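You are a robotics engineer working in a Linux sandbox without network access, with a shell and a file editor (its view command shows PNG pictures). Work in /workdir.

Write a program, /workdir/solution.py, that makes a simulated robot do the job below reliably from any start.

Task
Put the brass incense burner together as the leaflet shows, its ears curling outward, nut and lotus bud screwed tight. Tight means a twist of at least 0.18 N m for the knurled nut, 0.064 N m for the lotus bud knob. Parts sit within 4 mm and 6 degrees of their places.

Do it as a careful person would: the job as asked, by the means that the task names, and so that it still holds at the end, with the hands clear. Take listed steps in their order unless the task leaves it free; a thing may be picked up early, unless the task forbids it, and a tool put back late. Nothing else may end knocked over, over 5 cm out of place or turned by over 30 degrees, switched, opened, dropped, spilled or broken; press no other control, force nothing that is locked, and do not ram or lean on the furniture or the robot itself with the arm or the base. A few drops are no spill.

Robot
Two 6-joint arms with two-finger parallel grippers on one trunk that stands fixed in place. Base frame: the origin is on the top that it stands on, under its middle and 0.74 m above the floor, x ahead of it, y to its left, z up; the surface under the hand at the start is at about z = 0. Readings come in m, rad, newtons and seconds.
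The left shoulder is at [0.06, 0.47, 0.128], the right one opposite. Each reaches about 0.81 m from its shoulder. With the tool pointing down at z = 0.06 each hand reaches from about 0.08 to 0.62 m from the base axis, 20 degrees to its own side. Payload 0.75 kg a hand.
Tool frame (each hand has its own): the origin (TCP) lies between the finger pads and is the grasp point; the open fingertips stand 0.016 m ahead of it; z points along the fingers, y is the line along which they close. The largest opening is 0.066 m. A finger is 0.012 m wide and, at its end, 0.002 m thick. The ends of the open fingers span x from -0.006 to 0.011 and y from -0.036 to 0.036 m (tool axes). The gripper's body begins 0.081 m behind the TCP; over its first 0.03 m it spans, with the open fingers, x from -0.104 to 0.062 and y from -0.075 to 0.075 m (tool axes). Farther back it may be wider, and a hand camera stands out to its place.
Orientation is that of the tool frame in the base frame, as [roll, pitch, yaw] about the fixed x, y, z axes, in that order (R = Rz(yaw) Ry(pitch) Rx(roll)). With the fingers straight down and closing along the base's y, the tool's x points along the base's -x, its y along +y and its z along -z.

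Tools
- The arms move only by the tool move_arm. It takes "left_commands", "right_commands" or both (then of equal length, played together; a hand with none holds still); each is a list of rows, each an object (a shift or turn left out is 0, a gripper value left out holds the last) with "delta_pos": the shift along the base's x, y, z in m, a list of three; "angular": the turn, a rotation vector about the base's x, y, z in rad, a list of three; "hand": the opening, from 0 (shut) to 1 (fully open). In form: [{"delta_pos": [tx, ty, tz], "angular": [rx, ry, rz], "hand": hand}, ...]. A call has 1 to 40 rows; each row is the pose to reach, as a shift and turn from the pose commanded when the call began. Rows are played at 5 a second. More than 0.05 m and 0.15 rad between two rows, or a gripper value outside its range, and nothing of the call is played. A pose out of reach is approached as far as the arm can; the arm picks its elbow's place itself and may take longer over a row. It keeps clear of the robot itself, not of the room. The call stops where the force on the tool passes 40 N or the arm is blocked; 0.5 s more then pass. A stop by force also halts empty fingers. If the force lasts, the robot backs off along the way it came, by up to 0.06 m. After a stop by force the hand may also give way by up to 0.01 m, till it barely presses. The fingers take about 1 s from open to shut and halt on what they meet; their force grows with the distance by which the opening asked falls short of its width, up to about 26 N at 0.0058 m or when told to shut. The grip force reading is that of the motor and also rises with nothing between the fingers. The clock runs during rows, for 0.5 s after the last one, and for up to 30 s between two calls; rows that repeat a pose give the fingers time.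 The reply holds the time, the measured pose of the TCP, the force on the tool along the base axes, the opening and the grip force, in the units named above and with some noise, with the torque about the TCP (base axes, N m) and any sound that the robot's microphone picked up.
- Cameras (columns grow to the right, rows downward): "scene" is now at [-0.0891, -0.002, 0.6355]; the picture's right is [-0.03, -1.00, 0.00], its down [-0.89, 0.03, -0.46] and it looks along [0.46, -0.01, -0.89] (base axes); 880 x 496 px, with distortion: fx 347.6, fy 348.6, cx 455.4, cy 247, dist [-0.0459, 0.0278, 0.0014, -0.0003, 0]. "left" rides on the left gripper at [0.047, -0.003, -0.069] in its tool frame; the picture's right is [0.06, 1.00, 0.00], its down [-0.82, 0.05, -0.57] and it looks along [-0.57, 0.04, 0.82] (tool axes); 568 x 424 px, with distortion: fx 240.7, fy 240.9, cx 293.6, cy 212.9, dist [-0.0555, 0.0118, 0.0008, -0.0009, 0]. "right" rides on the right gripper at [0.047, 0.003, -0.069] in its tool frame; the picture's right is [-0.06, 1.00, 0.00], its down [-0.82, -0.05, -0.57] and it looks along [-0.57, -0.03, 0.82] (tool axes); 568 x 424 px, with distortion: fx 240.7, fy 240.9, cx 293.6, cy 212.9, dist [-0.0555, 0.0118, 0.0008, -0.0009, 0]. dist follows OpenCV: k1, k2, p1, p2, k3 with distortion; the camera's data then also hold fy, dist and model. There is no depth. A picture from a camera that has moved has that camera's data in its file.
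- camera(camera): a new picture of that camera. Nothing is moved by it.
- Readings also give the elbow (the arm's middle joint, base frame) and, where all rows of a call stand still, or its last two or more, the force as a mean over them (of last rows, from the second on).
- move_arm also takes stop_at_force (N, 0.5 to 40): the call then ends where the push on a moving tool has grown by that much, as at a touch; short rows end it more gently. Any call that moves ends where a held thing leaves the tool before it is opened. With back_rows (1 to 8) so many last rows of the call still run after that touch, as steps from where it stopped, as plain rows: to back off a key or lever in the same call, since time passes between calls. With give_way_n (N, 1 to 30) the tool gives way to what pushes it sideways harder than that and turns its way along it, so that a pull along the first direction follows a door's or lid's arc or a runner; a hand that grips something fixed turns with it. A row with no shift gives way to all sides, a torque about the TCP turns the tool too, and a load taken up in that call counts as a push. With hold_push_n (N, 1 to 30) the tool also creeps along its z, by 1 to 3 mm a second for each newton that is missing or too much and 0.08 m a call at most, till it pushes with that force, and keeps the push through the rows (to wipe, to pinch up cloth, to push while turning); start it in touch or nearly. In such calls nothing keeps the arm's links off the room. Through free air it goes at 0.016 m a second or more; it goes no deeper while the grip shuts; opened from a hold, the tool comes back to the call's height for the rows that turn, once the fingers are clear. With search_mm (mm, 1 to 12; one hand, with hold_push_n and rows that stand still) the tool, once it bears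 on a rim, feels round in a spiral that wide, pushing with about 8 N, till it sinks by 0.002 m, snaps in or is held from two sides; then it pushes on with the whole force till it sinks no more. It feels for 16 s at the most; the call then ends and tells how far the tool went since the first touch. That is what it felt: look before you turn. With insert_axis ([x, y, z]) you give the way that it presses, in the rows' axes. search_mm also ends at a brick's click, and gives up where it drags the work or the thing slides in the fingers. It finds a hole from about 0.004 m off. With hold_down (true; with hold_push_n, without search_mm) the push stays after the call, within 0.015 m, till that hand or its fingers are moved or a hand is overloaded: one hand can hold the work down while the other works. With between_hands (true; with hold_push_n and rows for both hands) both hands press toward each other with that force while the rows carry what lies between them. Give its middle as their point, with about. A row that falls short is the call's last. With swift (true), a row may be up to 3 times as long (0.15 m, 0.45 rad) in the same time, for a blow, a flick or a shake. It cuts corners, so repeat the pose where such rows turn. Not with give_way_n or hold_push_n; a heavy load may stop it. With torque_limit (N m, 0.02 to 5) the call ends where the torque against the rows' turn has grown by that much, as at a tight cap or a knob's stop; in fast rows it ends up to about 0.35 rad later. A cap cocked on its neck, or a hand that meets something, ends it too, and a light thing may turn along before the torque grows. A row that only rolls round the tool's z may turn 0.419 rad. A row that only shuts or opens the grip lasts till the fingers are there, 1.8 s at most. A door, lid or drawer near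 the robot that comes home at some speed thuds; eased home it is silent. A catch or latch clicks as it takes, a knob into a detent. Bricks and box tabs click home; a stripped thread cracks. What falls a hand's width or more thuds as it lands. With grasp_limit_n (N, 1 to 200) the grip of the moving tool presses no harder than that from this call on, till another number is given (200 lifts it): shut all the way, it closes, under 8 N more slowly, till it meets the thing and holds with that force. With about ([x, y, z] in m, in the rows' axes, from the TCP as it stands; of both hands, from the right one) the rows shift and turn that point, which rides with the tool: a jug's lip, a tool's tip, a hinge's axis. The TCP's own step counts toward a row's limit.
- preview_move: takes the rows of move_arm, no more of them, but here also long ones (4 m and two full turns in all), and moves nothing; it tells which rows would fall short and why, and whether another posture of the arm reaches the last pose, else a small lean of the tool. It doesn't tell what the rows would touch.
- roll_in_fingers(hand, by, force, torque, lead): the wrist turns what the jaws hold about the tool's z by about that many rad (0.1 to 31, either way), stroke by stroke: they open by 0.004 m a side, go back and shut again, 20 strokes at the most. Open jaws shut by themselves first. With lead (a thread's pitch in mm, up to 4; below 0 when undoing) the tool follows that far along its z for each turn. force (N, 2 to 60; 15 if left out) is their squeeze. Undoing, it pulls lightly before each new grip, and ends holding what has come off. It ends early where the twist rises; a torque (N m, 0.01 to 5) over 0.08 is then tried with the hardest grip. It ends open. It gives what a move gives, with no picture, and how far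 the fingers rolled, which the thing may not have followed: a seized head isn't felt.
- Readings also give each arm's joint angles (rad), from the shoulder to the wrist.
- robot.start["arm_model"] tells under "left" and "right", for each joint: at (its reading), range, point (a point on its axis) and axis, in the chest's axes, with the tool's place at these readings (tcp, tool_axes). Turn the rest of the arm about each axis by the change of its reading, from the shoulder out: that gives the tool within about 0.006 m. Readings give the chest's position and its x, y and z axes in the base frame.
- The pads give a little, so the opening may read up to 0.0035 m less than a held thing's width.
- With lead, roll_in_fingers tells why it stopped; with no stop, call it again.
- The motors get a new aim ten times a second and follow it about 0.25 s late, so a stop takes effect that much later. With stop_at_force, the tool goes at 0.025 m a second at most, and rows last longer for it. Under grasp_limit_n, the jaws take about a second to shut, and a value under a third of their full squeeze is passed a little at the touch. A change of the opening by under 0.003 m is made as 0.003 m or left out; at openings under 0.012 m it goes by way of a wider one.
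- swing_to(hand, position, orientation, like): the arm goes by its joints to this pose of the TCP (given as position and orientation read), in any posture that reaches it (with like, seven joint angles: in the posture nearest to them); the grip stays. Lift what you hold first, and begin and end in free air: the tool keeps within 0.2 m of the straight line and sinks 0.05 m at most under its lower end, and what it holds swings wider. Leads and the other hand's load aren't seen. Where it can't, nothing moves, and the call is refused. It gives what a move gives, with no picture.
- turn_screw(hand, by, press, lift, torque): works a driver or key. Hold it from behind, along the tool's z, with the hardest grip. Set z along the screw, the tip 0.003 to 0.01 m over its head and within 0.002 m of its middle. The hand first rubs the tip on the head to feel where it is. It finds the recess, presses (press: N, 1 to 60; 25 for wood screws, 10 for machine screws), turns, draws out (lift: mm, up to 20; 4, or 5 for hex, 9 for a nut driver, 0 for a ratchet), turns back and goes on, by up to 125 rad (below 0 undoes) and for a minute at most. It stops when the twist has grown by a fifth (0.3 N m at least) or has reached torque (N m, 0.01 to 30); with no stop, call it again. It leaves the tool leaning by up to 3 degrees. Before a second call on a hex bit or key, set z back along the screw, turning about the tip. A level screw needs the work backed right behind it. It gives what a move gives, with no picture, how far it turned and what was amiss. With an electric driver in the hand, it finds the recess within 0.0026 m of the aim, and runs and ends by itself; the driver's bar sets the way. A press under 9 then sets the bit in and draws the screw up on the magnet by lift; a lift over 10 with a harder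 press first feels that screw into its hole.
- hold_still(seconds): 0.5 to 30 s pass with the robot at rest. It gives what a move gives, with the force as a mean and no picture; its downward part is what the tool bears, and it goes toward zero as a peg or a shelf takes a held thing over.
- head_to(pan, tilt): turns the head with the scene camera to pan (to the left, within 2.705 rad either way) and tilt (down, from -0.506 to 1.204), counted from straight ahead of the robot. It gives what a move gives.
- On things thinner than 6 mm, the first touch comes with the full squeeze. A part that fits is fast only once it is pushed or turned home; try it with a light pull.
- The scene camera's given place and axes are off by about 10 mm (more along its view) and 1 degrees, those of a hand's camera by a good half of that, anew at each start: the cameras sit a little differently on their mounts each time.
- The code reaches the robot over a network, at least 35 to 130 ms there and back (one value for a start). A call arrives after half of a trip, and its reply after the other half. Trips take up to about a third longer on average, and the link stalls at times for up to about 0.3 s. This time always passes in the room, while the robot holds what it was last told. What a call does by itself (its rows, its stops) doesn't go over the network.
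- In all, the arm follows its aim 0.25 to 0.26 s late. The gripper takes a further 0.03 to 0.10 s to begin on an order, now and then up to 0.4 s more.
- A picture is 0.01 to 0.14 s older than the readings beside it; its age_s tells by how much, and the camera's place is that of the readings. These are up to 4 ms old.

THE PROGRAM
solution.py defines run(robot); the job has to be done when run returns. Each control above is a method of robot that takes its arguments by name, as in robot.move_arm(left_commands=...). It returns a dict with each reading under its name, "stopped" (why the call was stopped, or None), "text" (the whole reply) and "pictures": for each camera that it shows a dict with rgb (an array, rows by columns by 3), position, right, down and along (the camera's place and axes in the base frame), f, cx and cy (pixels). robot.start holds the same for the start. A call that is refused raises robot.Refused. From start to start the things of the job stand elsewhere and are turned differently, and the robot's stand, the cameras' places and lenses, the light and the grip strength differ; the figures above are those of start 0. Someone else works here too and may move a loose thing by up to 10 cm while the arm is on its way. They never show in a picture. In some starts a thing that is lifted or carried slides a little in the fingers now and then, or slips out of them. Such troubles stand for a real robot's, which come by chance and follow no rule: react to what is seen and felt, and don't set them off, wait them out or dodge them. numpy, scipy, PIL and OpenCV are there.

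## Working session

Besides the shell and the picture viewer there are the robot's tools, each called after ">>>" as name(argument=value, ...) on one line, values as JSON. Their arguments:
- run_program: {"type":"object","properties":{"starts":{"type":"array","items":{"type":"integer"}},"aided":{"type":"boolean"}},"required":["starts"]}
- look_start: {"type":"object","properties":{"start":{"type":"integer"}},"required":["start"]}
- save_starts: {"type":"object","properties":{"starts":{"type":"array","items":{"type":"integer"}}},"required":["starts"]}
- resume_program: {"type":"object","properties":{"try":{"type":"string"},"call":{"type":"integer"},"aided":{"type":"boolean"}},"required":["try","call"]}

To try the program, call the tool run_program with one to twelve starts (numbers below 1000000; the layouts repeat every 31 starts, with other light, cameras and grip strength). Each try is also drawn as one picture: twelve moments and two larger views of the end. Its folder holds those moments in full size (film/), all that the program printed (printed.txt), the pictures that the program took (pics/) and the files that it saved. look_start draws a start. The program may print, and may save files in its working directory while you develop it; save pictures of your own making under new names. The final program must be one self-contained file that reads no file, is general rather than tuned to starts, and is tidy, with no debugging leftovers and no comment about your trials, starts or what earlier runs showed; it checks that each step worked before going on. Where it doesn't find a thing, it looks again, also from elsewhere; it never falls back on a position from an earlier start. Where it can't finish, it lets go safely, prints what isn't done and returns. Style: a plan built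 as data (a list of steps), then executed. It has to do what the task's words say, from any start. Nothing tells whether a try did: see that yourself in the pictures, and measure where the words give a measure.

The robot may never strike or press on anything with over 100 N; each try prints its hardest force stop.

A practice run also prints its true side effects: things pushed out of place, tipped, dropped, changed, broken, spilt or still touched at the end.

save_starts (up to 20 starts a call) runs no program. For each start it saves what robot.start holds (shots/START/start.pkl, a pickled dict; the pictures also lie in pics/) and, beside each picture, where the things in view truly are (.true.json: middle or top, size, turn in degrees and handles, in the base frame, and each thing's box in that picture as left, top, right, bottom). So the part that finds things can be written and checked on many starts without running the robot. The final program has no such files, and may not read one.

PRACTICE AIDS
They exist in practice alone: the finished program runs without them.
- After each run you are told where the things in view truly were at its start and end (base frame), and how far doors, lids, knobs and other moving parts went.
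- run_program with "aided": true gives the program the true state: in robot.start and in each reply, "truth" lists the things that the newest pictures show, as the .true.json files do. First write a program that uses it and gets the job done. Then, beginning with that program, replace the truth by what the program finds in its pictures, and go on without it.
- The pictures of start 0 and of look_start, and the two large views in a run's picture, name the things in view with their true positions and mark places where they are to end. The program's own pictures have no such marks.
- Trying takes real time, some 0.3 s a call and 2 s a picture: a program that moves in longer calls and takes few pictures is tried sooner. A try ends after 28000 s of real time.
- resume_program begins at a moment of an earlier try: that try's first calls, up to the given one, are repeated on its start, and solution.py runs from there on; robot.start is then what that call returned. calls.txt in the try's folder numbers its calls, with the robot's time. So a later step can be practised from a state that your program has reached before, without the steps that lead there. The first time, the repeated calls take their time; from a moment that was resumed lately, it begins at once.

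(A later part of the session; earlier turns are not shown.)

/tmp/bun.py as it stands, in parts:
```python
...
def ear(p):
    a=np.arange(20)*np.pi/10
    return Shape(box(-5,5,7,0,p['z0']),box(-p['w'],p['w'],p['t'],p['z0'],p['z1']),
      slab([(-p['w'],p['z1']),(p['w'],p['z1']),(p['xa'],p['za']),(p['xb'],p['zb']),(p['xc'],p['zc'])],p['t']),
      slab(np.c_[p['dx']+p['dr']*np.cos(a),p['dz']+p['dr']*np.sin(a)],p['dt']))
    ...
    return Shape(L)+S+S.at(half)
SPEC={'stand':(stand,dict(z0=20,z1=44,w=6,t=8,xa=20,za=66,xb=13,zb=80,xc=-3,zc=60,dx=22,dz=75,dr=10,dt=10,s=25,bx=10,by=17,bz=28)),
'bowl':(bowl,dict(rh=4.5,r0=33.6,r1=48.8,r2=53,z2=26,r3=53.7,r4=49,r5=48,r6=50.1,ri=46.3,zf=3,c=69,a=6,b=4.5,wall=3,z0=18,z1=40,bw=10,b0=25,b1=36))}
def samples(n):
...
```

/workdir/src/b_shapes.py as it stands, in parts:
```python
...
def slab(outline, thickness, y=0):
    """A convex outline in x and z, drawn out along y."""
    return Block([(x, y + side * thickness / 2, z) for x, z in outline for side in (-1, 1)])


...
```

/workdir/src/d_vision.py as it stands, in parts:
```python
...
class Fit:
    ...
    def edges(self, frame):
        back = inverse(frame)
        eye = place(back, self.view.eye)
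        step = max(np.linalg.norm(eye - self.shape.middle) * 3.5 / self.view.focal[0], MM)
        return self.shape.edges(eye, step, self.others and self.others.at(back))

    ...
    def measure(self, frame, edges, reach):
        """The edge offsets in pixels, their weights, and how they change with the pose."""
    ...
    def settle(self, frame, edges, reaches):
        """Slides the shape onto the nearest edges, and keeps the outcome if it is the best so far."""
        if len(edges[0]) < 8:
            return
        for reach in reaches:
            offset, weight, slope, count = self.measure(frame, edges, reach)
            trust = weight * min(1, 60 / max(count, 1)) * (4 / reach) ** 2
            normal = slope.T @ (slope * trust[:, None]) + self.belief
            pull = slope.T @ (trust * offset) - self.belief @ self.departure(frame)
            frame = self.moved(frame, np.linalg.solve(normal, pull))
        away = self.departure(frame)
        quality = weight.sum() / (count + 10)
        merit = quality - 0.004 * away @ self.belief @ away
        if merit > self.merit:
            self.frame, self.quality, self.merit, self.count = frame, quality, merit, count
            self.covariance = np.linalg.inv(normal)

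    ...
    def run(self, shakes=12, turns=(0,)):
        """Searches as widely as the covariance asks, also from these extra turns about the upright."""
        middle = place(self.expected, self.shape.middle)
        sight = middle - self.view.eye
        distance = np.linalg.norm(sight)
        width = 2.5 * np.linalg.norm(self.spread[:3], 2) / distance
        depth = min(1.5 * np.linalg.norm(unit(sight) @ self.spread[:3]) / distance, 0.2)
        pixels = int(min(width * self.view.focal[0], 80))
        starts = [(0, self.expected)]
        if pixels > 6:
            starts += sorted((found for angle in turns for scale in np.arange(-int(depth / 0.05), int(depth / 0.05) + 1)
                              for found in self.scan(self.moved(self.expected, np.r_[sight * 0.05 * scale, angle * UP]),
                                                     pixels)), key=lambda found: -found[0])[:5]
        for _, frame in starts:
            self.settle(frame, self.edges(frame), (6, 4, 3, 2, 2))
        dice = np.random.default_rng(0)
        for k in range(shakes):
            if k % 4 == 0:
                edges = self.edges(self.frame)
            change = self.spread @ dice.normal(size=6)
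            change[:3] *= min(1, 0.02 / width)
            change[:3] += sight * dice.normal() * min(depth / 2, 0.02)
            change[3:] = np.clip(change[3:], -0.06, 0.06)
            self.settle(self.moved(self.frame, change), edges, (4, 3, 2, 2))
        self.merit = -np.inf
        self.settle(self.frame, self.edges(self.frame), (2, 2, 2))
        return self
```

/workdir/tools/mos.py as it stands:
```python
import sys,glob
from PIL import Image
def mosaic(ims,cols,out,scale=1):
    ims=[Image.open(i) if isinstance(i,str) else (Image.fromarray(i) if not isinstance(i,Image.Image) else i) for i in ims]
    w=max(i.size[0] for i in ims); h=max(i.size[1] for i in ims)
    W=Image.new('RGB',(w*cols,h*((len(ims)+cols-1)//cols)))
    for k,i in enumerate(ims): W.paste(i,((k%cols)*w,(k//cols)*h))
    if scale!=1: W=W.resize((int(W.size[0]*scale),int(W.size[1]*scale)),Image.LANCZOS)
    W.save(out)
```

View /workdir/view/stand.png

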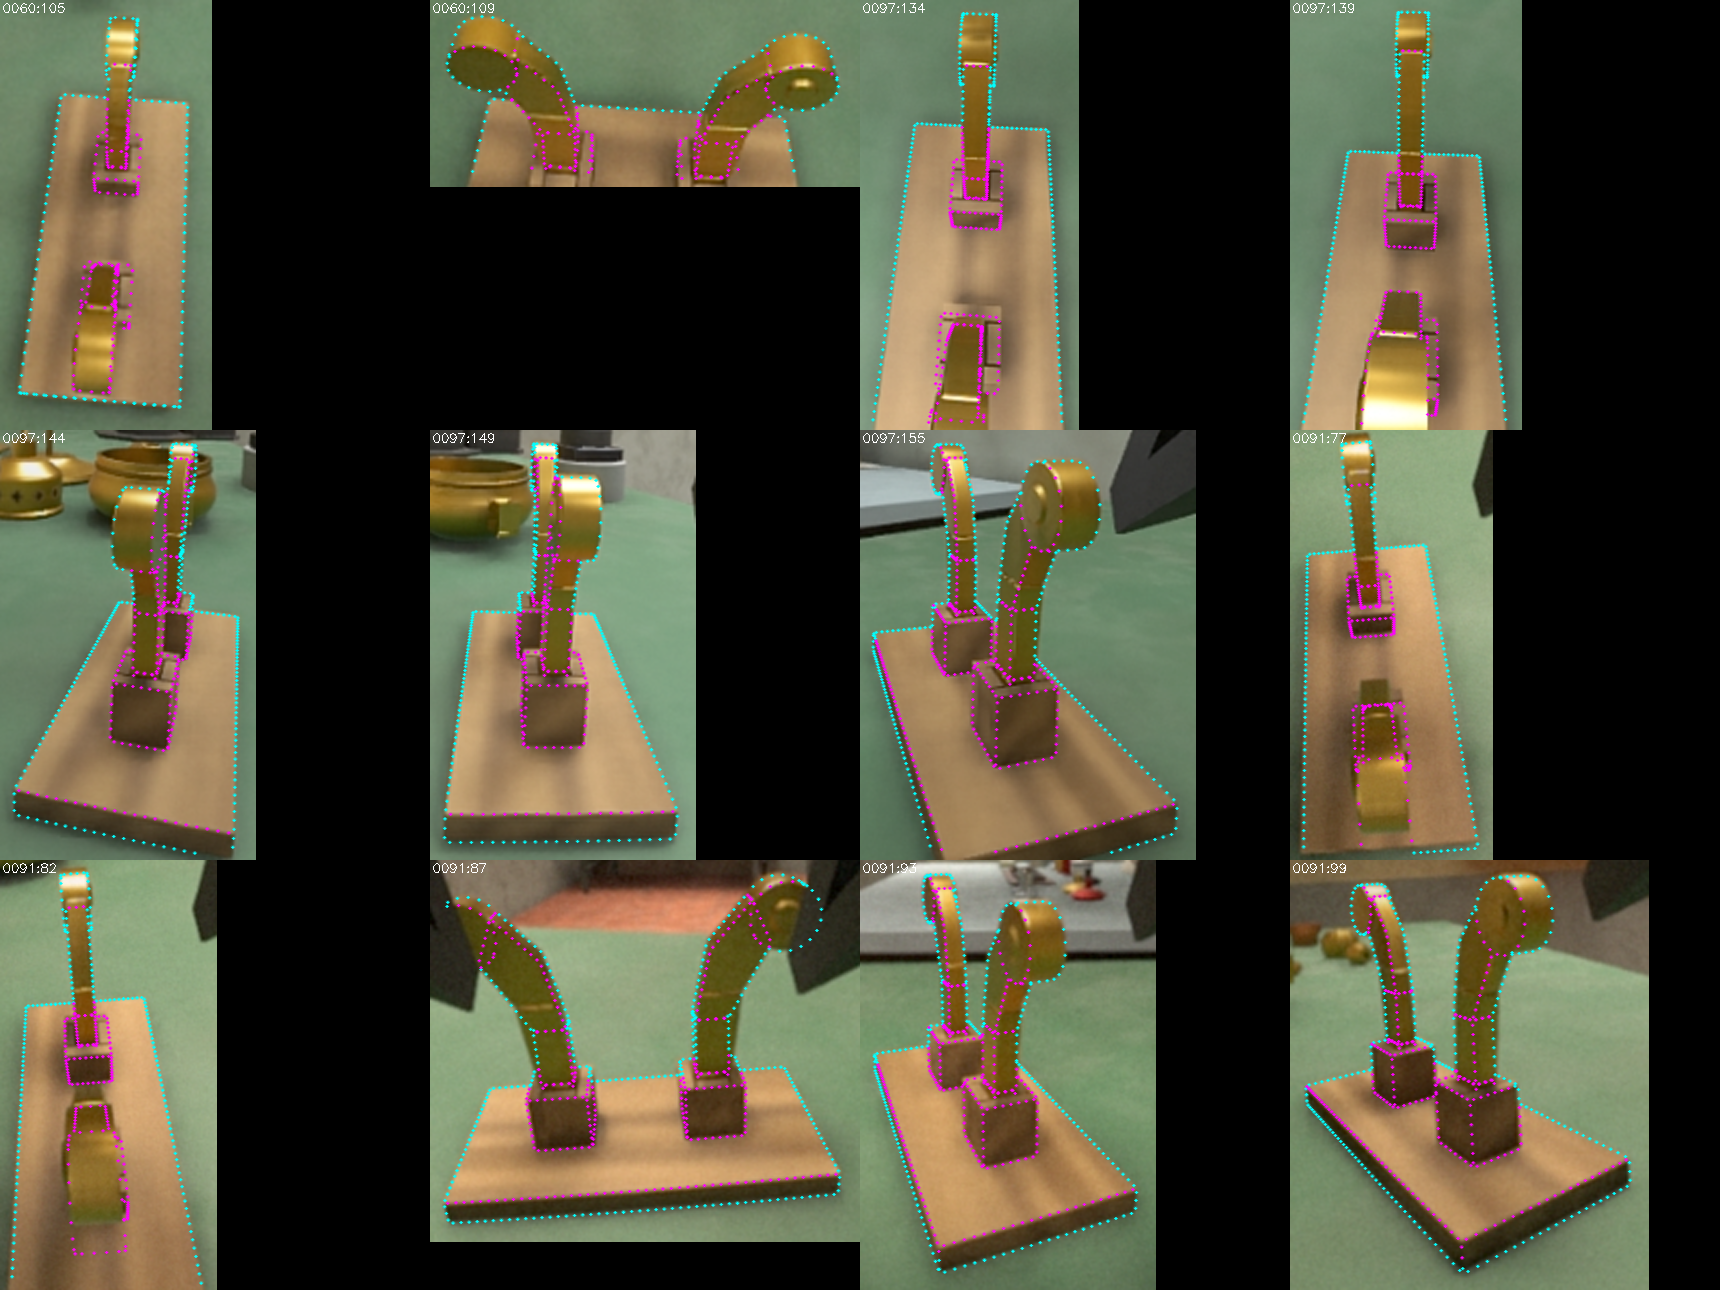

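View /workdir/view/bowl.png

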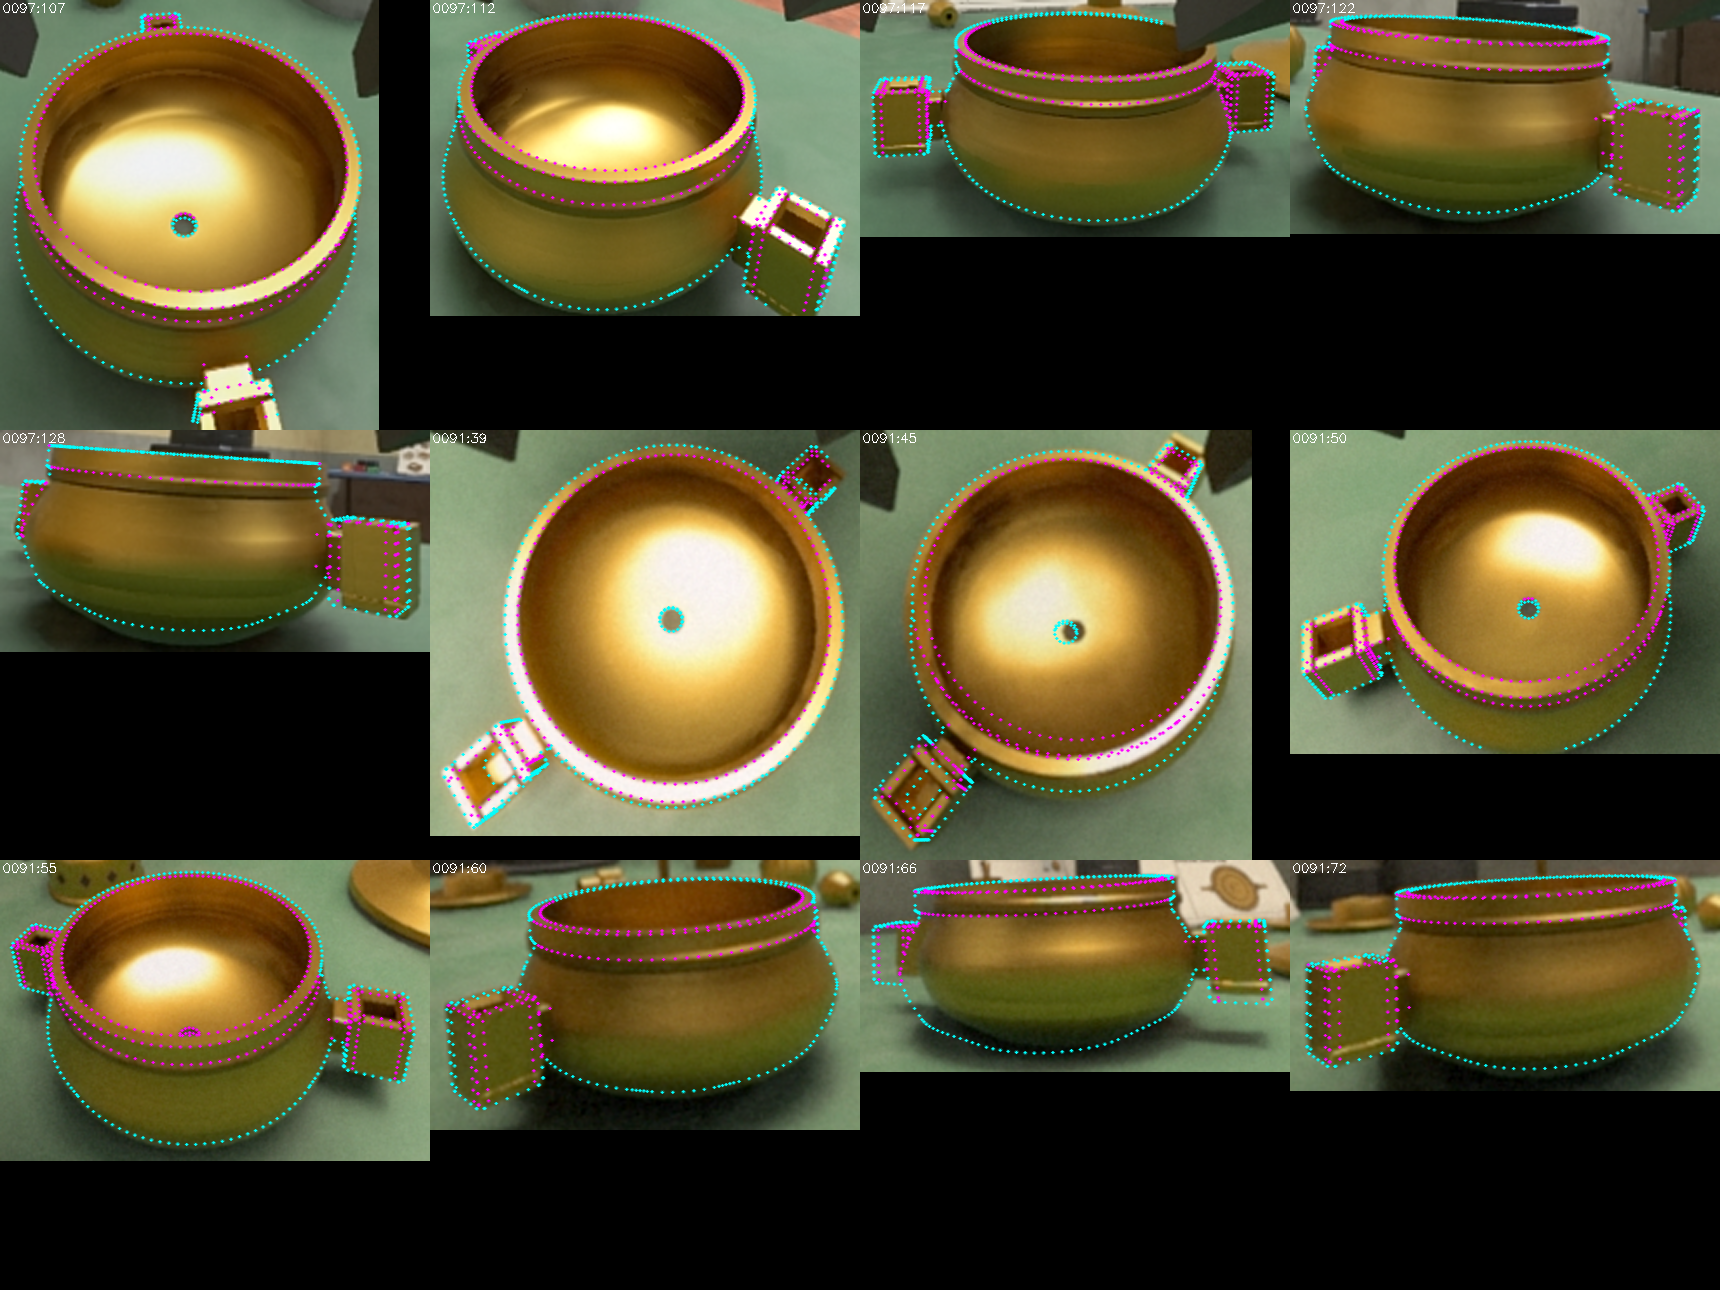

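```bash
cd /workdir; python - <<'E'
s=open('src/d_vision.py').read()
s=s.replace('''            offset, weight, slope, count = self.measure(frame, edges, reach)
            trust = weight * min(1, 60 / max(count, 1)) * (4 / reach) ** 2
''','''            offset, weight, slope, count = self.measure(frame, edges, reach)
            trust = weight * min(1, 60 / max(count, 1)) * (4 / reach) ** 2
            if reach > 4:
                trust = trust * np.where(edges[2], 3 * weight, 0.1)
''')
s=s.replace("self.settle(frame, self.edges(frame), (6, 4, 3, 2, 2))","self.settle(frame, self.edges(frame), (10, 7, 5, 4, 3, 2, 2))")
s=s.replace("edges, (4, 3, 2, 2))","edges, (7, 5, 4, 3, 2, 2)[k % 2 * 2:])")
open('src/d_vision.py','w').write(s)
s=open('/tmp/bun.py').read()
s=s.replace("box(-p['w'],p['w'],p['t'],p['z0'],p['z1']),","slab([(-p['w'],p['z0']),(p['w'],p['z0']),(p['x1'],p['z1']),(p['x0'],p['z1'])],p['t']),").replace("[(-p['w'],p['z1']),(p['w'],p['z1']),(p['xa']","[(p['x0'],p['z1']),(p['x1'],p['z1']),(p['xa']")
s=s.replace("z0=20,z1=44,w=6,t=8,xa=20,za=66,xb=13,zb=80,xc=-3,zc=60,dx=22,dz=75,dr=10,dt=10,s=25,bx=10,by=17,bz=28","z0=21,z1=49,x0=-4,x1=8,w=6,t=8,xa=19,za=66,xb=14,zb=80,xc=0,zc=65,dx=22.6,dz=74.2,dr=10.8,dt=10,s=26,bx=9.8,by=18,bz=28")
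s=s.replace("r0=33.6,r1=48.8,r2=53,z2=26,r3=53.7,r4=49,r5=48,r6=50.1,ri=46.3,zf=3,c=69,a=6,b=4.5,wall=3,z0=18,z1=40,bw=10,b0=25,b1=36","r0=34.7,r1=49.3,r2=54,z2=26.7,r3=53,r4=49,r5=48,r6=50,ri=46.2,zf=3,c=70,a=6,b=5,wall=3,z0=16,z1=40,bw=10.8,b0=25,b1=35")
open('/tmp/bun.py','w').write(s)
E
export OMP_NUM_THREADS=1; (python /tmp/bun.py stand) > /tmp/o1 2>&1 & python /tmp/bun.py bowl; wait; cat /tmp/o1
cat > /tmp/a.py <<'E'
exec(open('/workdir/tools/lib.py').read())
def crop(run,i,box,z):
    L=pickle.load(open(f'runs/{run}/log.pkl','rb')); c,k,r=L[i]
    im=r['pictures'][k['camera']]['rgb'][::-1,::-1][box[1]:box[3],box[0]:box[2]]
    im=(255*(im/255.)**0.8).astype(np.uint8)
    return cv2.resize(im,None,fx=z,fy=z,interpolation=cv2.INTER_CUBIC)
mosaic([crop('009_start7',101,(315,295,385,365),8),crop('009_start7',112,(320,340,400,420),7),crop('009_start7',95,(160,335,230,405),8)]+[crop('008_start0',i,(0,0,568,424),1) for i in(182,184,189)],3,'view/a.png')
E
python /tmp/a.py
```

```text
0.3997304571999444 [0.57 0.64 0.67 0.86 0.65 0.57 0.66 0.49 0.43 0.46 0.45 0.57 0.5  0.54 0.47 0.39 0.33 0.45]
0.37877662976582843 [0.62 0.7  0.69 0.86 0.67 0.64 0.67 0.53 0.51 0.47 0.49 0.63 0.53 0.61 0.53 0.41 0.35 0.48]
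{'rh': 4.5, 'r0': 34.7, 'r1': 49.3, 'r2': 54.1, 'z2': 26.4, 'r3': 53.0, 'r4': 49.3, 'r5': 48.4, 'r6': 50.0, 'ri': 46.2, 'zf': 3.0, 'c': 70.4, 'a': 6.8, 'b': 5.7, 'wall': 2.7, 'z0': 15.7, 'z1': 39.6, 'bw': 10.9, 'b0': 25.1, 'b1': 34.4} [0.61 0.72 0.73 0.97 0.69 0.66 0.7  0.55 0.52 0.48 0.5  0.63 0.55 0.62 0.53 0.44 0.35 0.5 ]
0.38373849942133975 [0.4  0.37 0.48 0.39 0.42 0.34 0.38 0.44 0.39 0.41 0.33 0.43 0.37]
0.36089260761554426 [0.43 0.4  0.55 0.39 0.47 0.36 0.41 0.48 0.4  0.45 0.41 0.45 0.4 ]
{'z0': 22.4, 'z1': 49.7, 'x0': -3.1, 'x1': 10.1, 'w': 6.5, 't': 7.6, 'xa': 18.9, 'za': 65.6, 'xb': 13.7, 'zb': 80.0, 'xc': 1.2, 'zc': 66.8, 'dx': 23.2, 'dz': 74.5, 'dr': 10.8, 'dt': 9.9, 's': 25.2, 'bx': 10.1, 'by': 18.4, 'bz': 28.2} [0.44 0.41 0.57 0.42 0.47 0.36 0.42 0.49 0.43 0.48 0.41 0.45 0.41]
```

View /workdir/view/a.png

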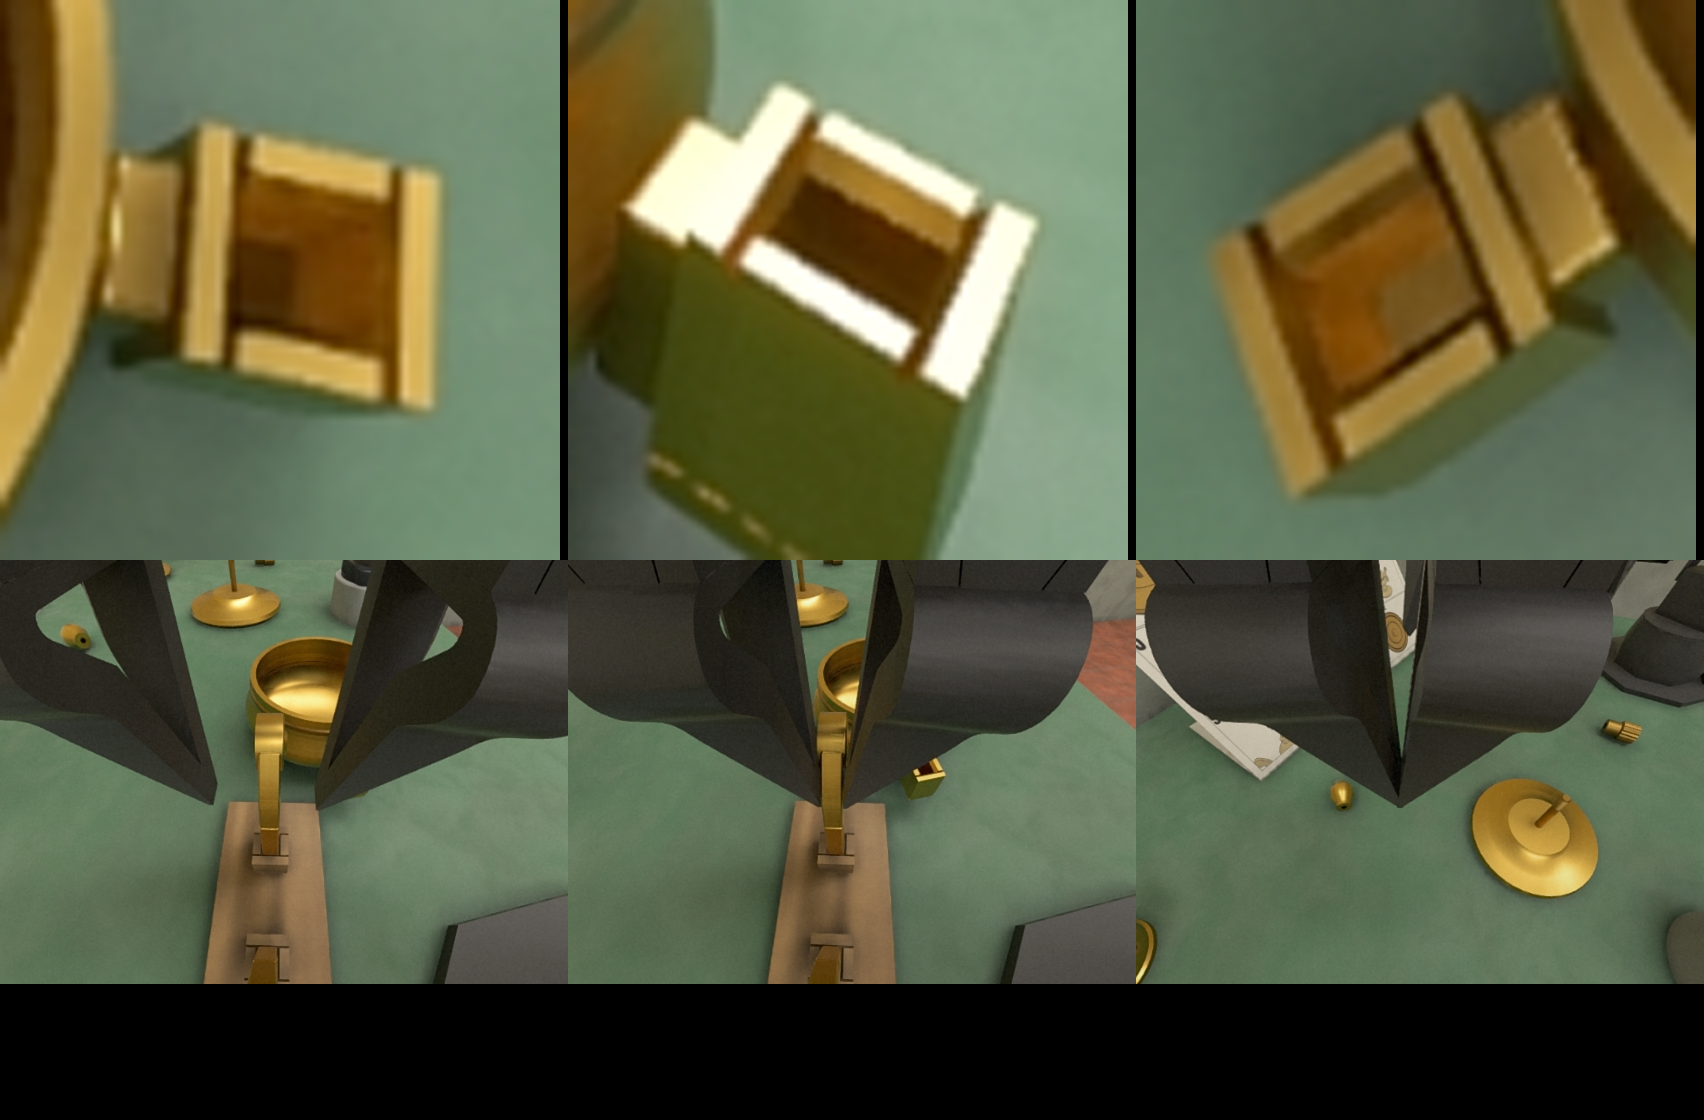

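```bash
cd /workdir
cat > /tmp/a.py <<'E'
exec(open('/workdir/tools/lib.py').read())
for s in range(31):
    T=json.load(open(f'/workdir/shots/{s}/pics/000_scene.true.json'))['things']
    st=pickle.load(open(f'shots/{s}/start.pkl','rb'))
    print(s,[(o['centre'][:2],o['yaw']) for o in T if o['name']=='leaflet'],st['head pan, tilt'],len(T),[(o['name'].split()[-1],o['centre'][:2]) for o in T if o['name']!='leaflet' and (o['centre'][0]<0.03 or o['centre'][0]>.46)])
mosaic([f'shots/{s}/pics/000_scene.png' for s in(1,2,9,15,23,30)],2,'view/a.png')
E
python /tmp/a.py
```

```text
0 [([0.58, -0.165], -94.0)] [-0.028, 1.089] 12 []
1 [] [-0.019, 1.121] 11 []
2 [] [-0.127, 1.201] 11 []
3 [([0.592, -0.152], -92.0)] [-0.14, 1.07] 12 []
4 [([0.552, 0.082], -88.0)] [0.269, 1.169] 12 [('stem', [0.012, -0.318])]
5 [([0.647, -0.02], -91.0)] [-0.072, 1.056] 12 [('knob', [0.461, -0.025])]
6 [([0.623, 0.002], -99.0)] [-0.01, 1.018] 12 []
7 [([0.611, 0.069], -87.0)] [0.225, 1.164] 12 []
8 [([0.618, -0.175], -85.0)] [0.117, 1.157] 12 [('lid', [0.478, 0.238])]
9 [] [-0.096, 1.201] 11 [('lid', [-0.03, -0.21])]
10 [([0.564, -0.022], -94.0)] [0.152, 1.157] 12 [('stem', [0.005, -0.299])]
11 [([0.638, -0.086], -94.0)] [-0.059, 1.023] 12 []
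12 [] [-0.024, 1.201] 11 [('neck', [0.005, 0.268]), ('lid', [-0.048, -0.138])]
13 [([0.567, -0.136], -76.0)] [-0.035, 1.127] 12 []
14 [] [-0.059, 1.201] 11 [('lid', [-0.068, -0.227])]
15 [] [0.049, 1.155] 11 [('bowl', [0.475, 0.401])]
16 [] [-0.054, 1.201] 11 [('neck', [0.028, 0.258])]
17 [([0.626, -0.008], -93.0)] [0.086, 1.073] 12 []
18 [] [0.262, 1.201] 11 [('bowl', [-0.005, 0.196])]
19 [([0.652, 0.057], -87.0)] [-0.035, 1.072] 12 []
20 [([0.542, 0.066], -107.0)] [0.136, 1.119] 12 [('bowl', [0.006, 0.208])]
21 [] [0.091, 1.201] 11 [('lid', [-0.003, -0.192])]
22 [([0.636, -0.057], -93.0)] [-0.103, 1.035] 12 []
23 [] [-0.129, 1.201] 11 [('bowl', [-0.001, -0.271]), ('neck', [-0.002, 0.251]), ('lid', [-0.046, -0.111])]
24 [] [0.255, 1.101] 11 []
25 [([0.581, -0.08], -90.0)] [0.04, 1.075] 12 []
26 [] [0.11, 1.159] 11 []
27 [([0.629, 0.025], -90.0)] [-0.082, 1.175] 12 []
28 [([0.653, -0.079], -89.0)] [0.086, 1.019] 12 [('lid', [0.464, 0.052])]
29 [([0.612, -0.031], -85.0)] [0.19, 1.112] 12 [('nut', [0.026, -0.202])]
30 [] [0.141, 1.166] 11 []
```

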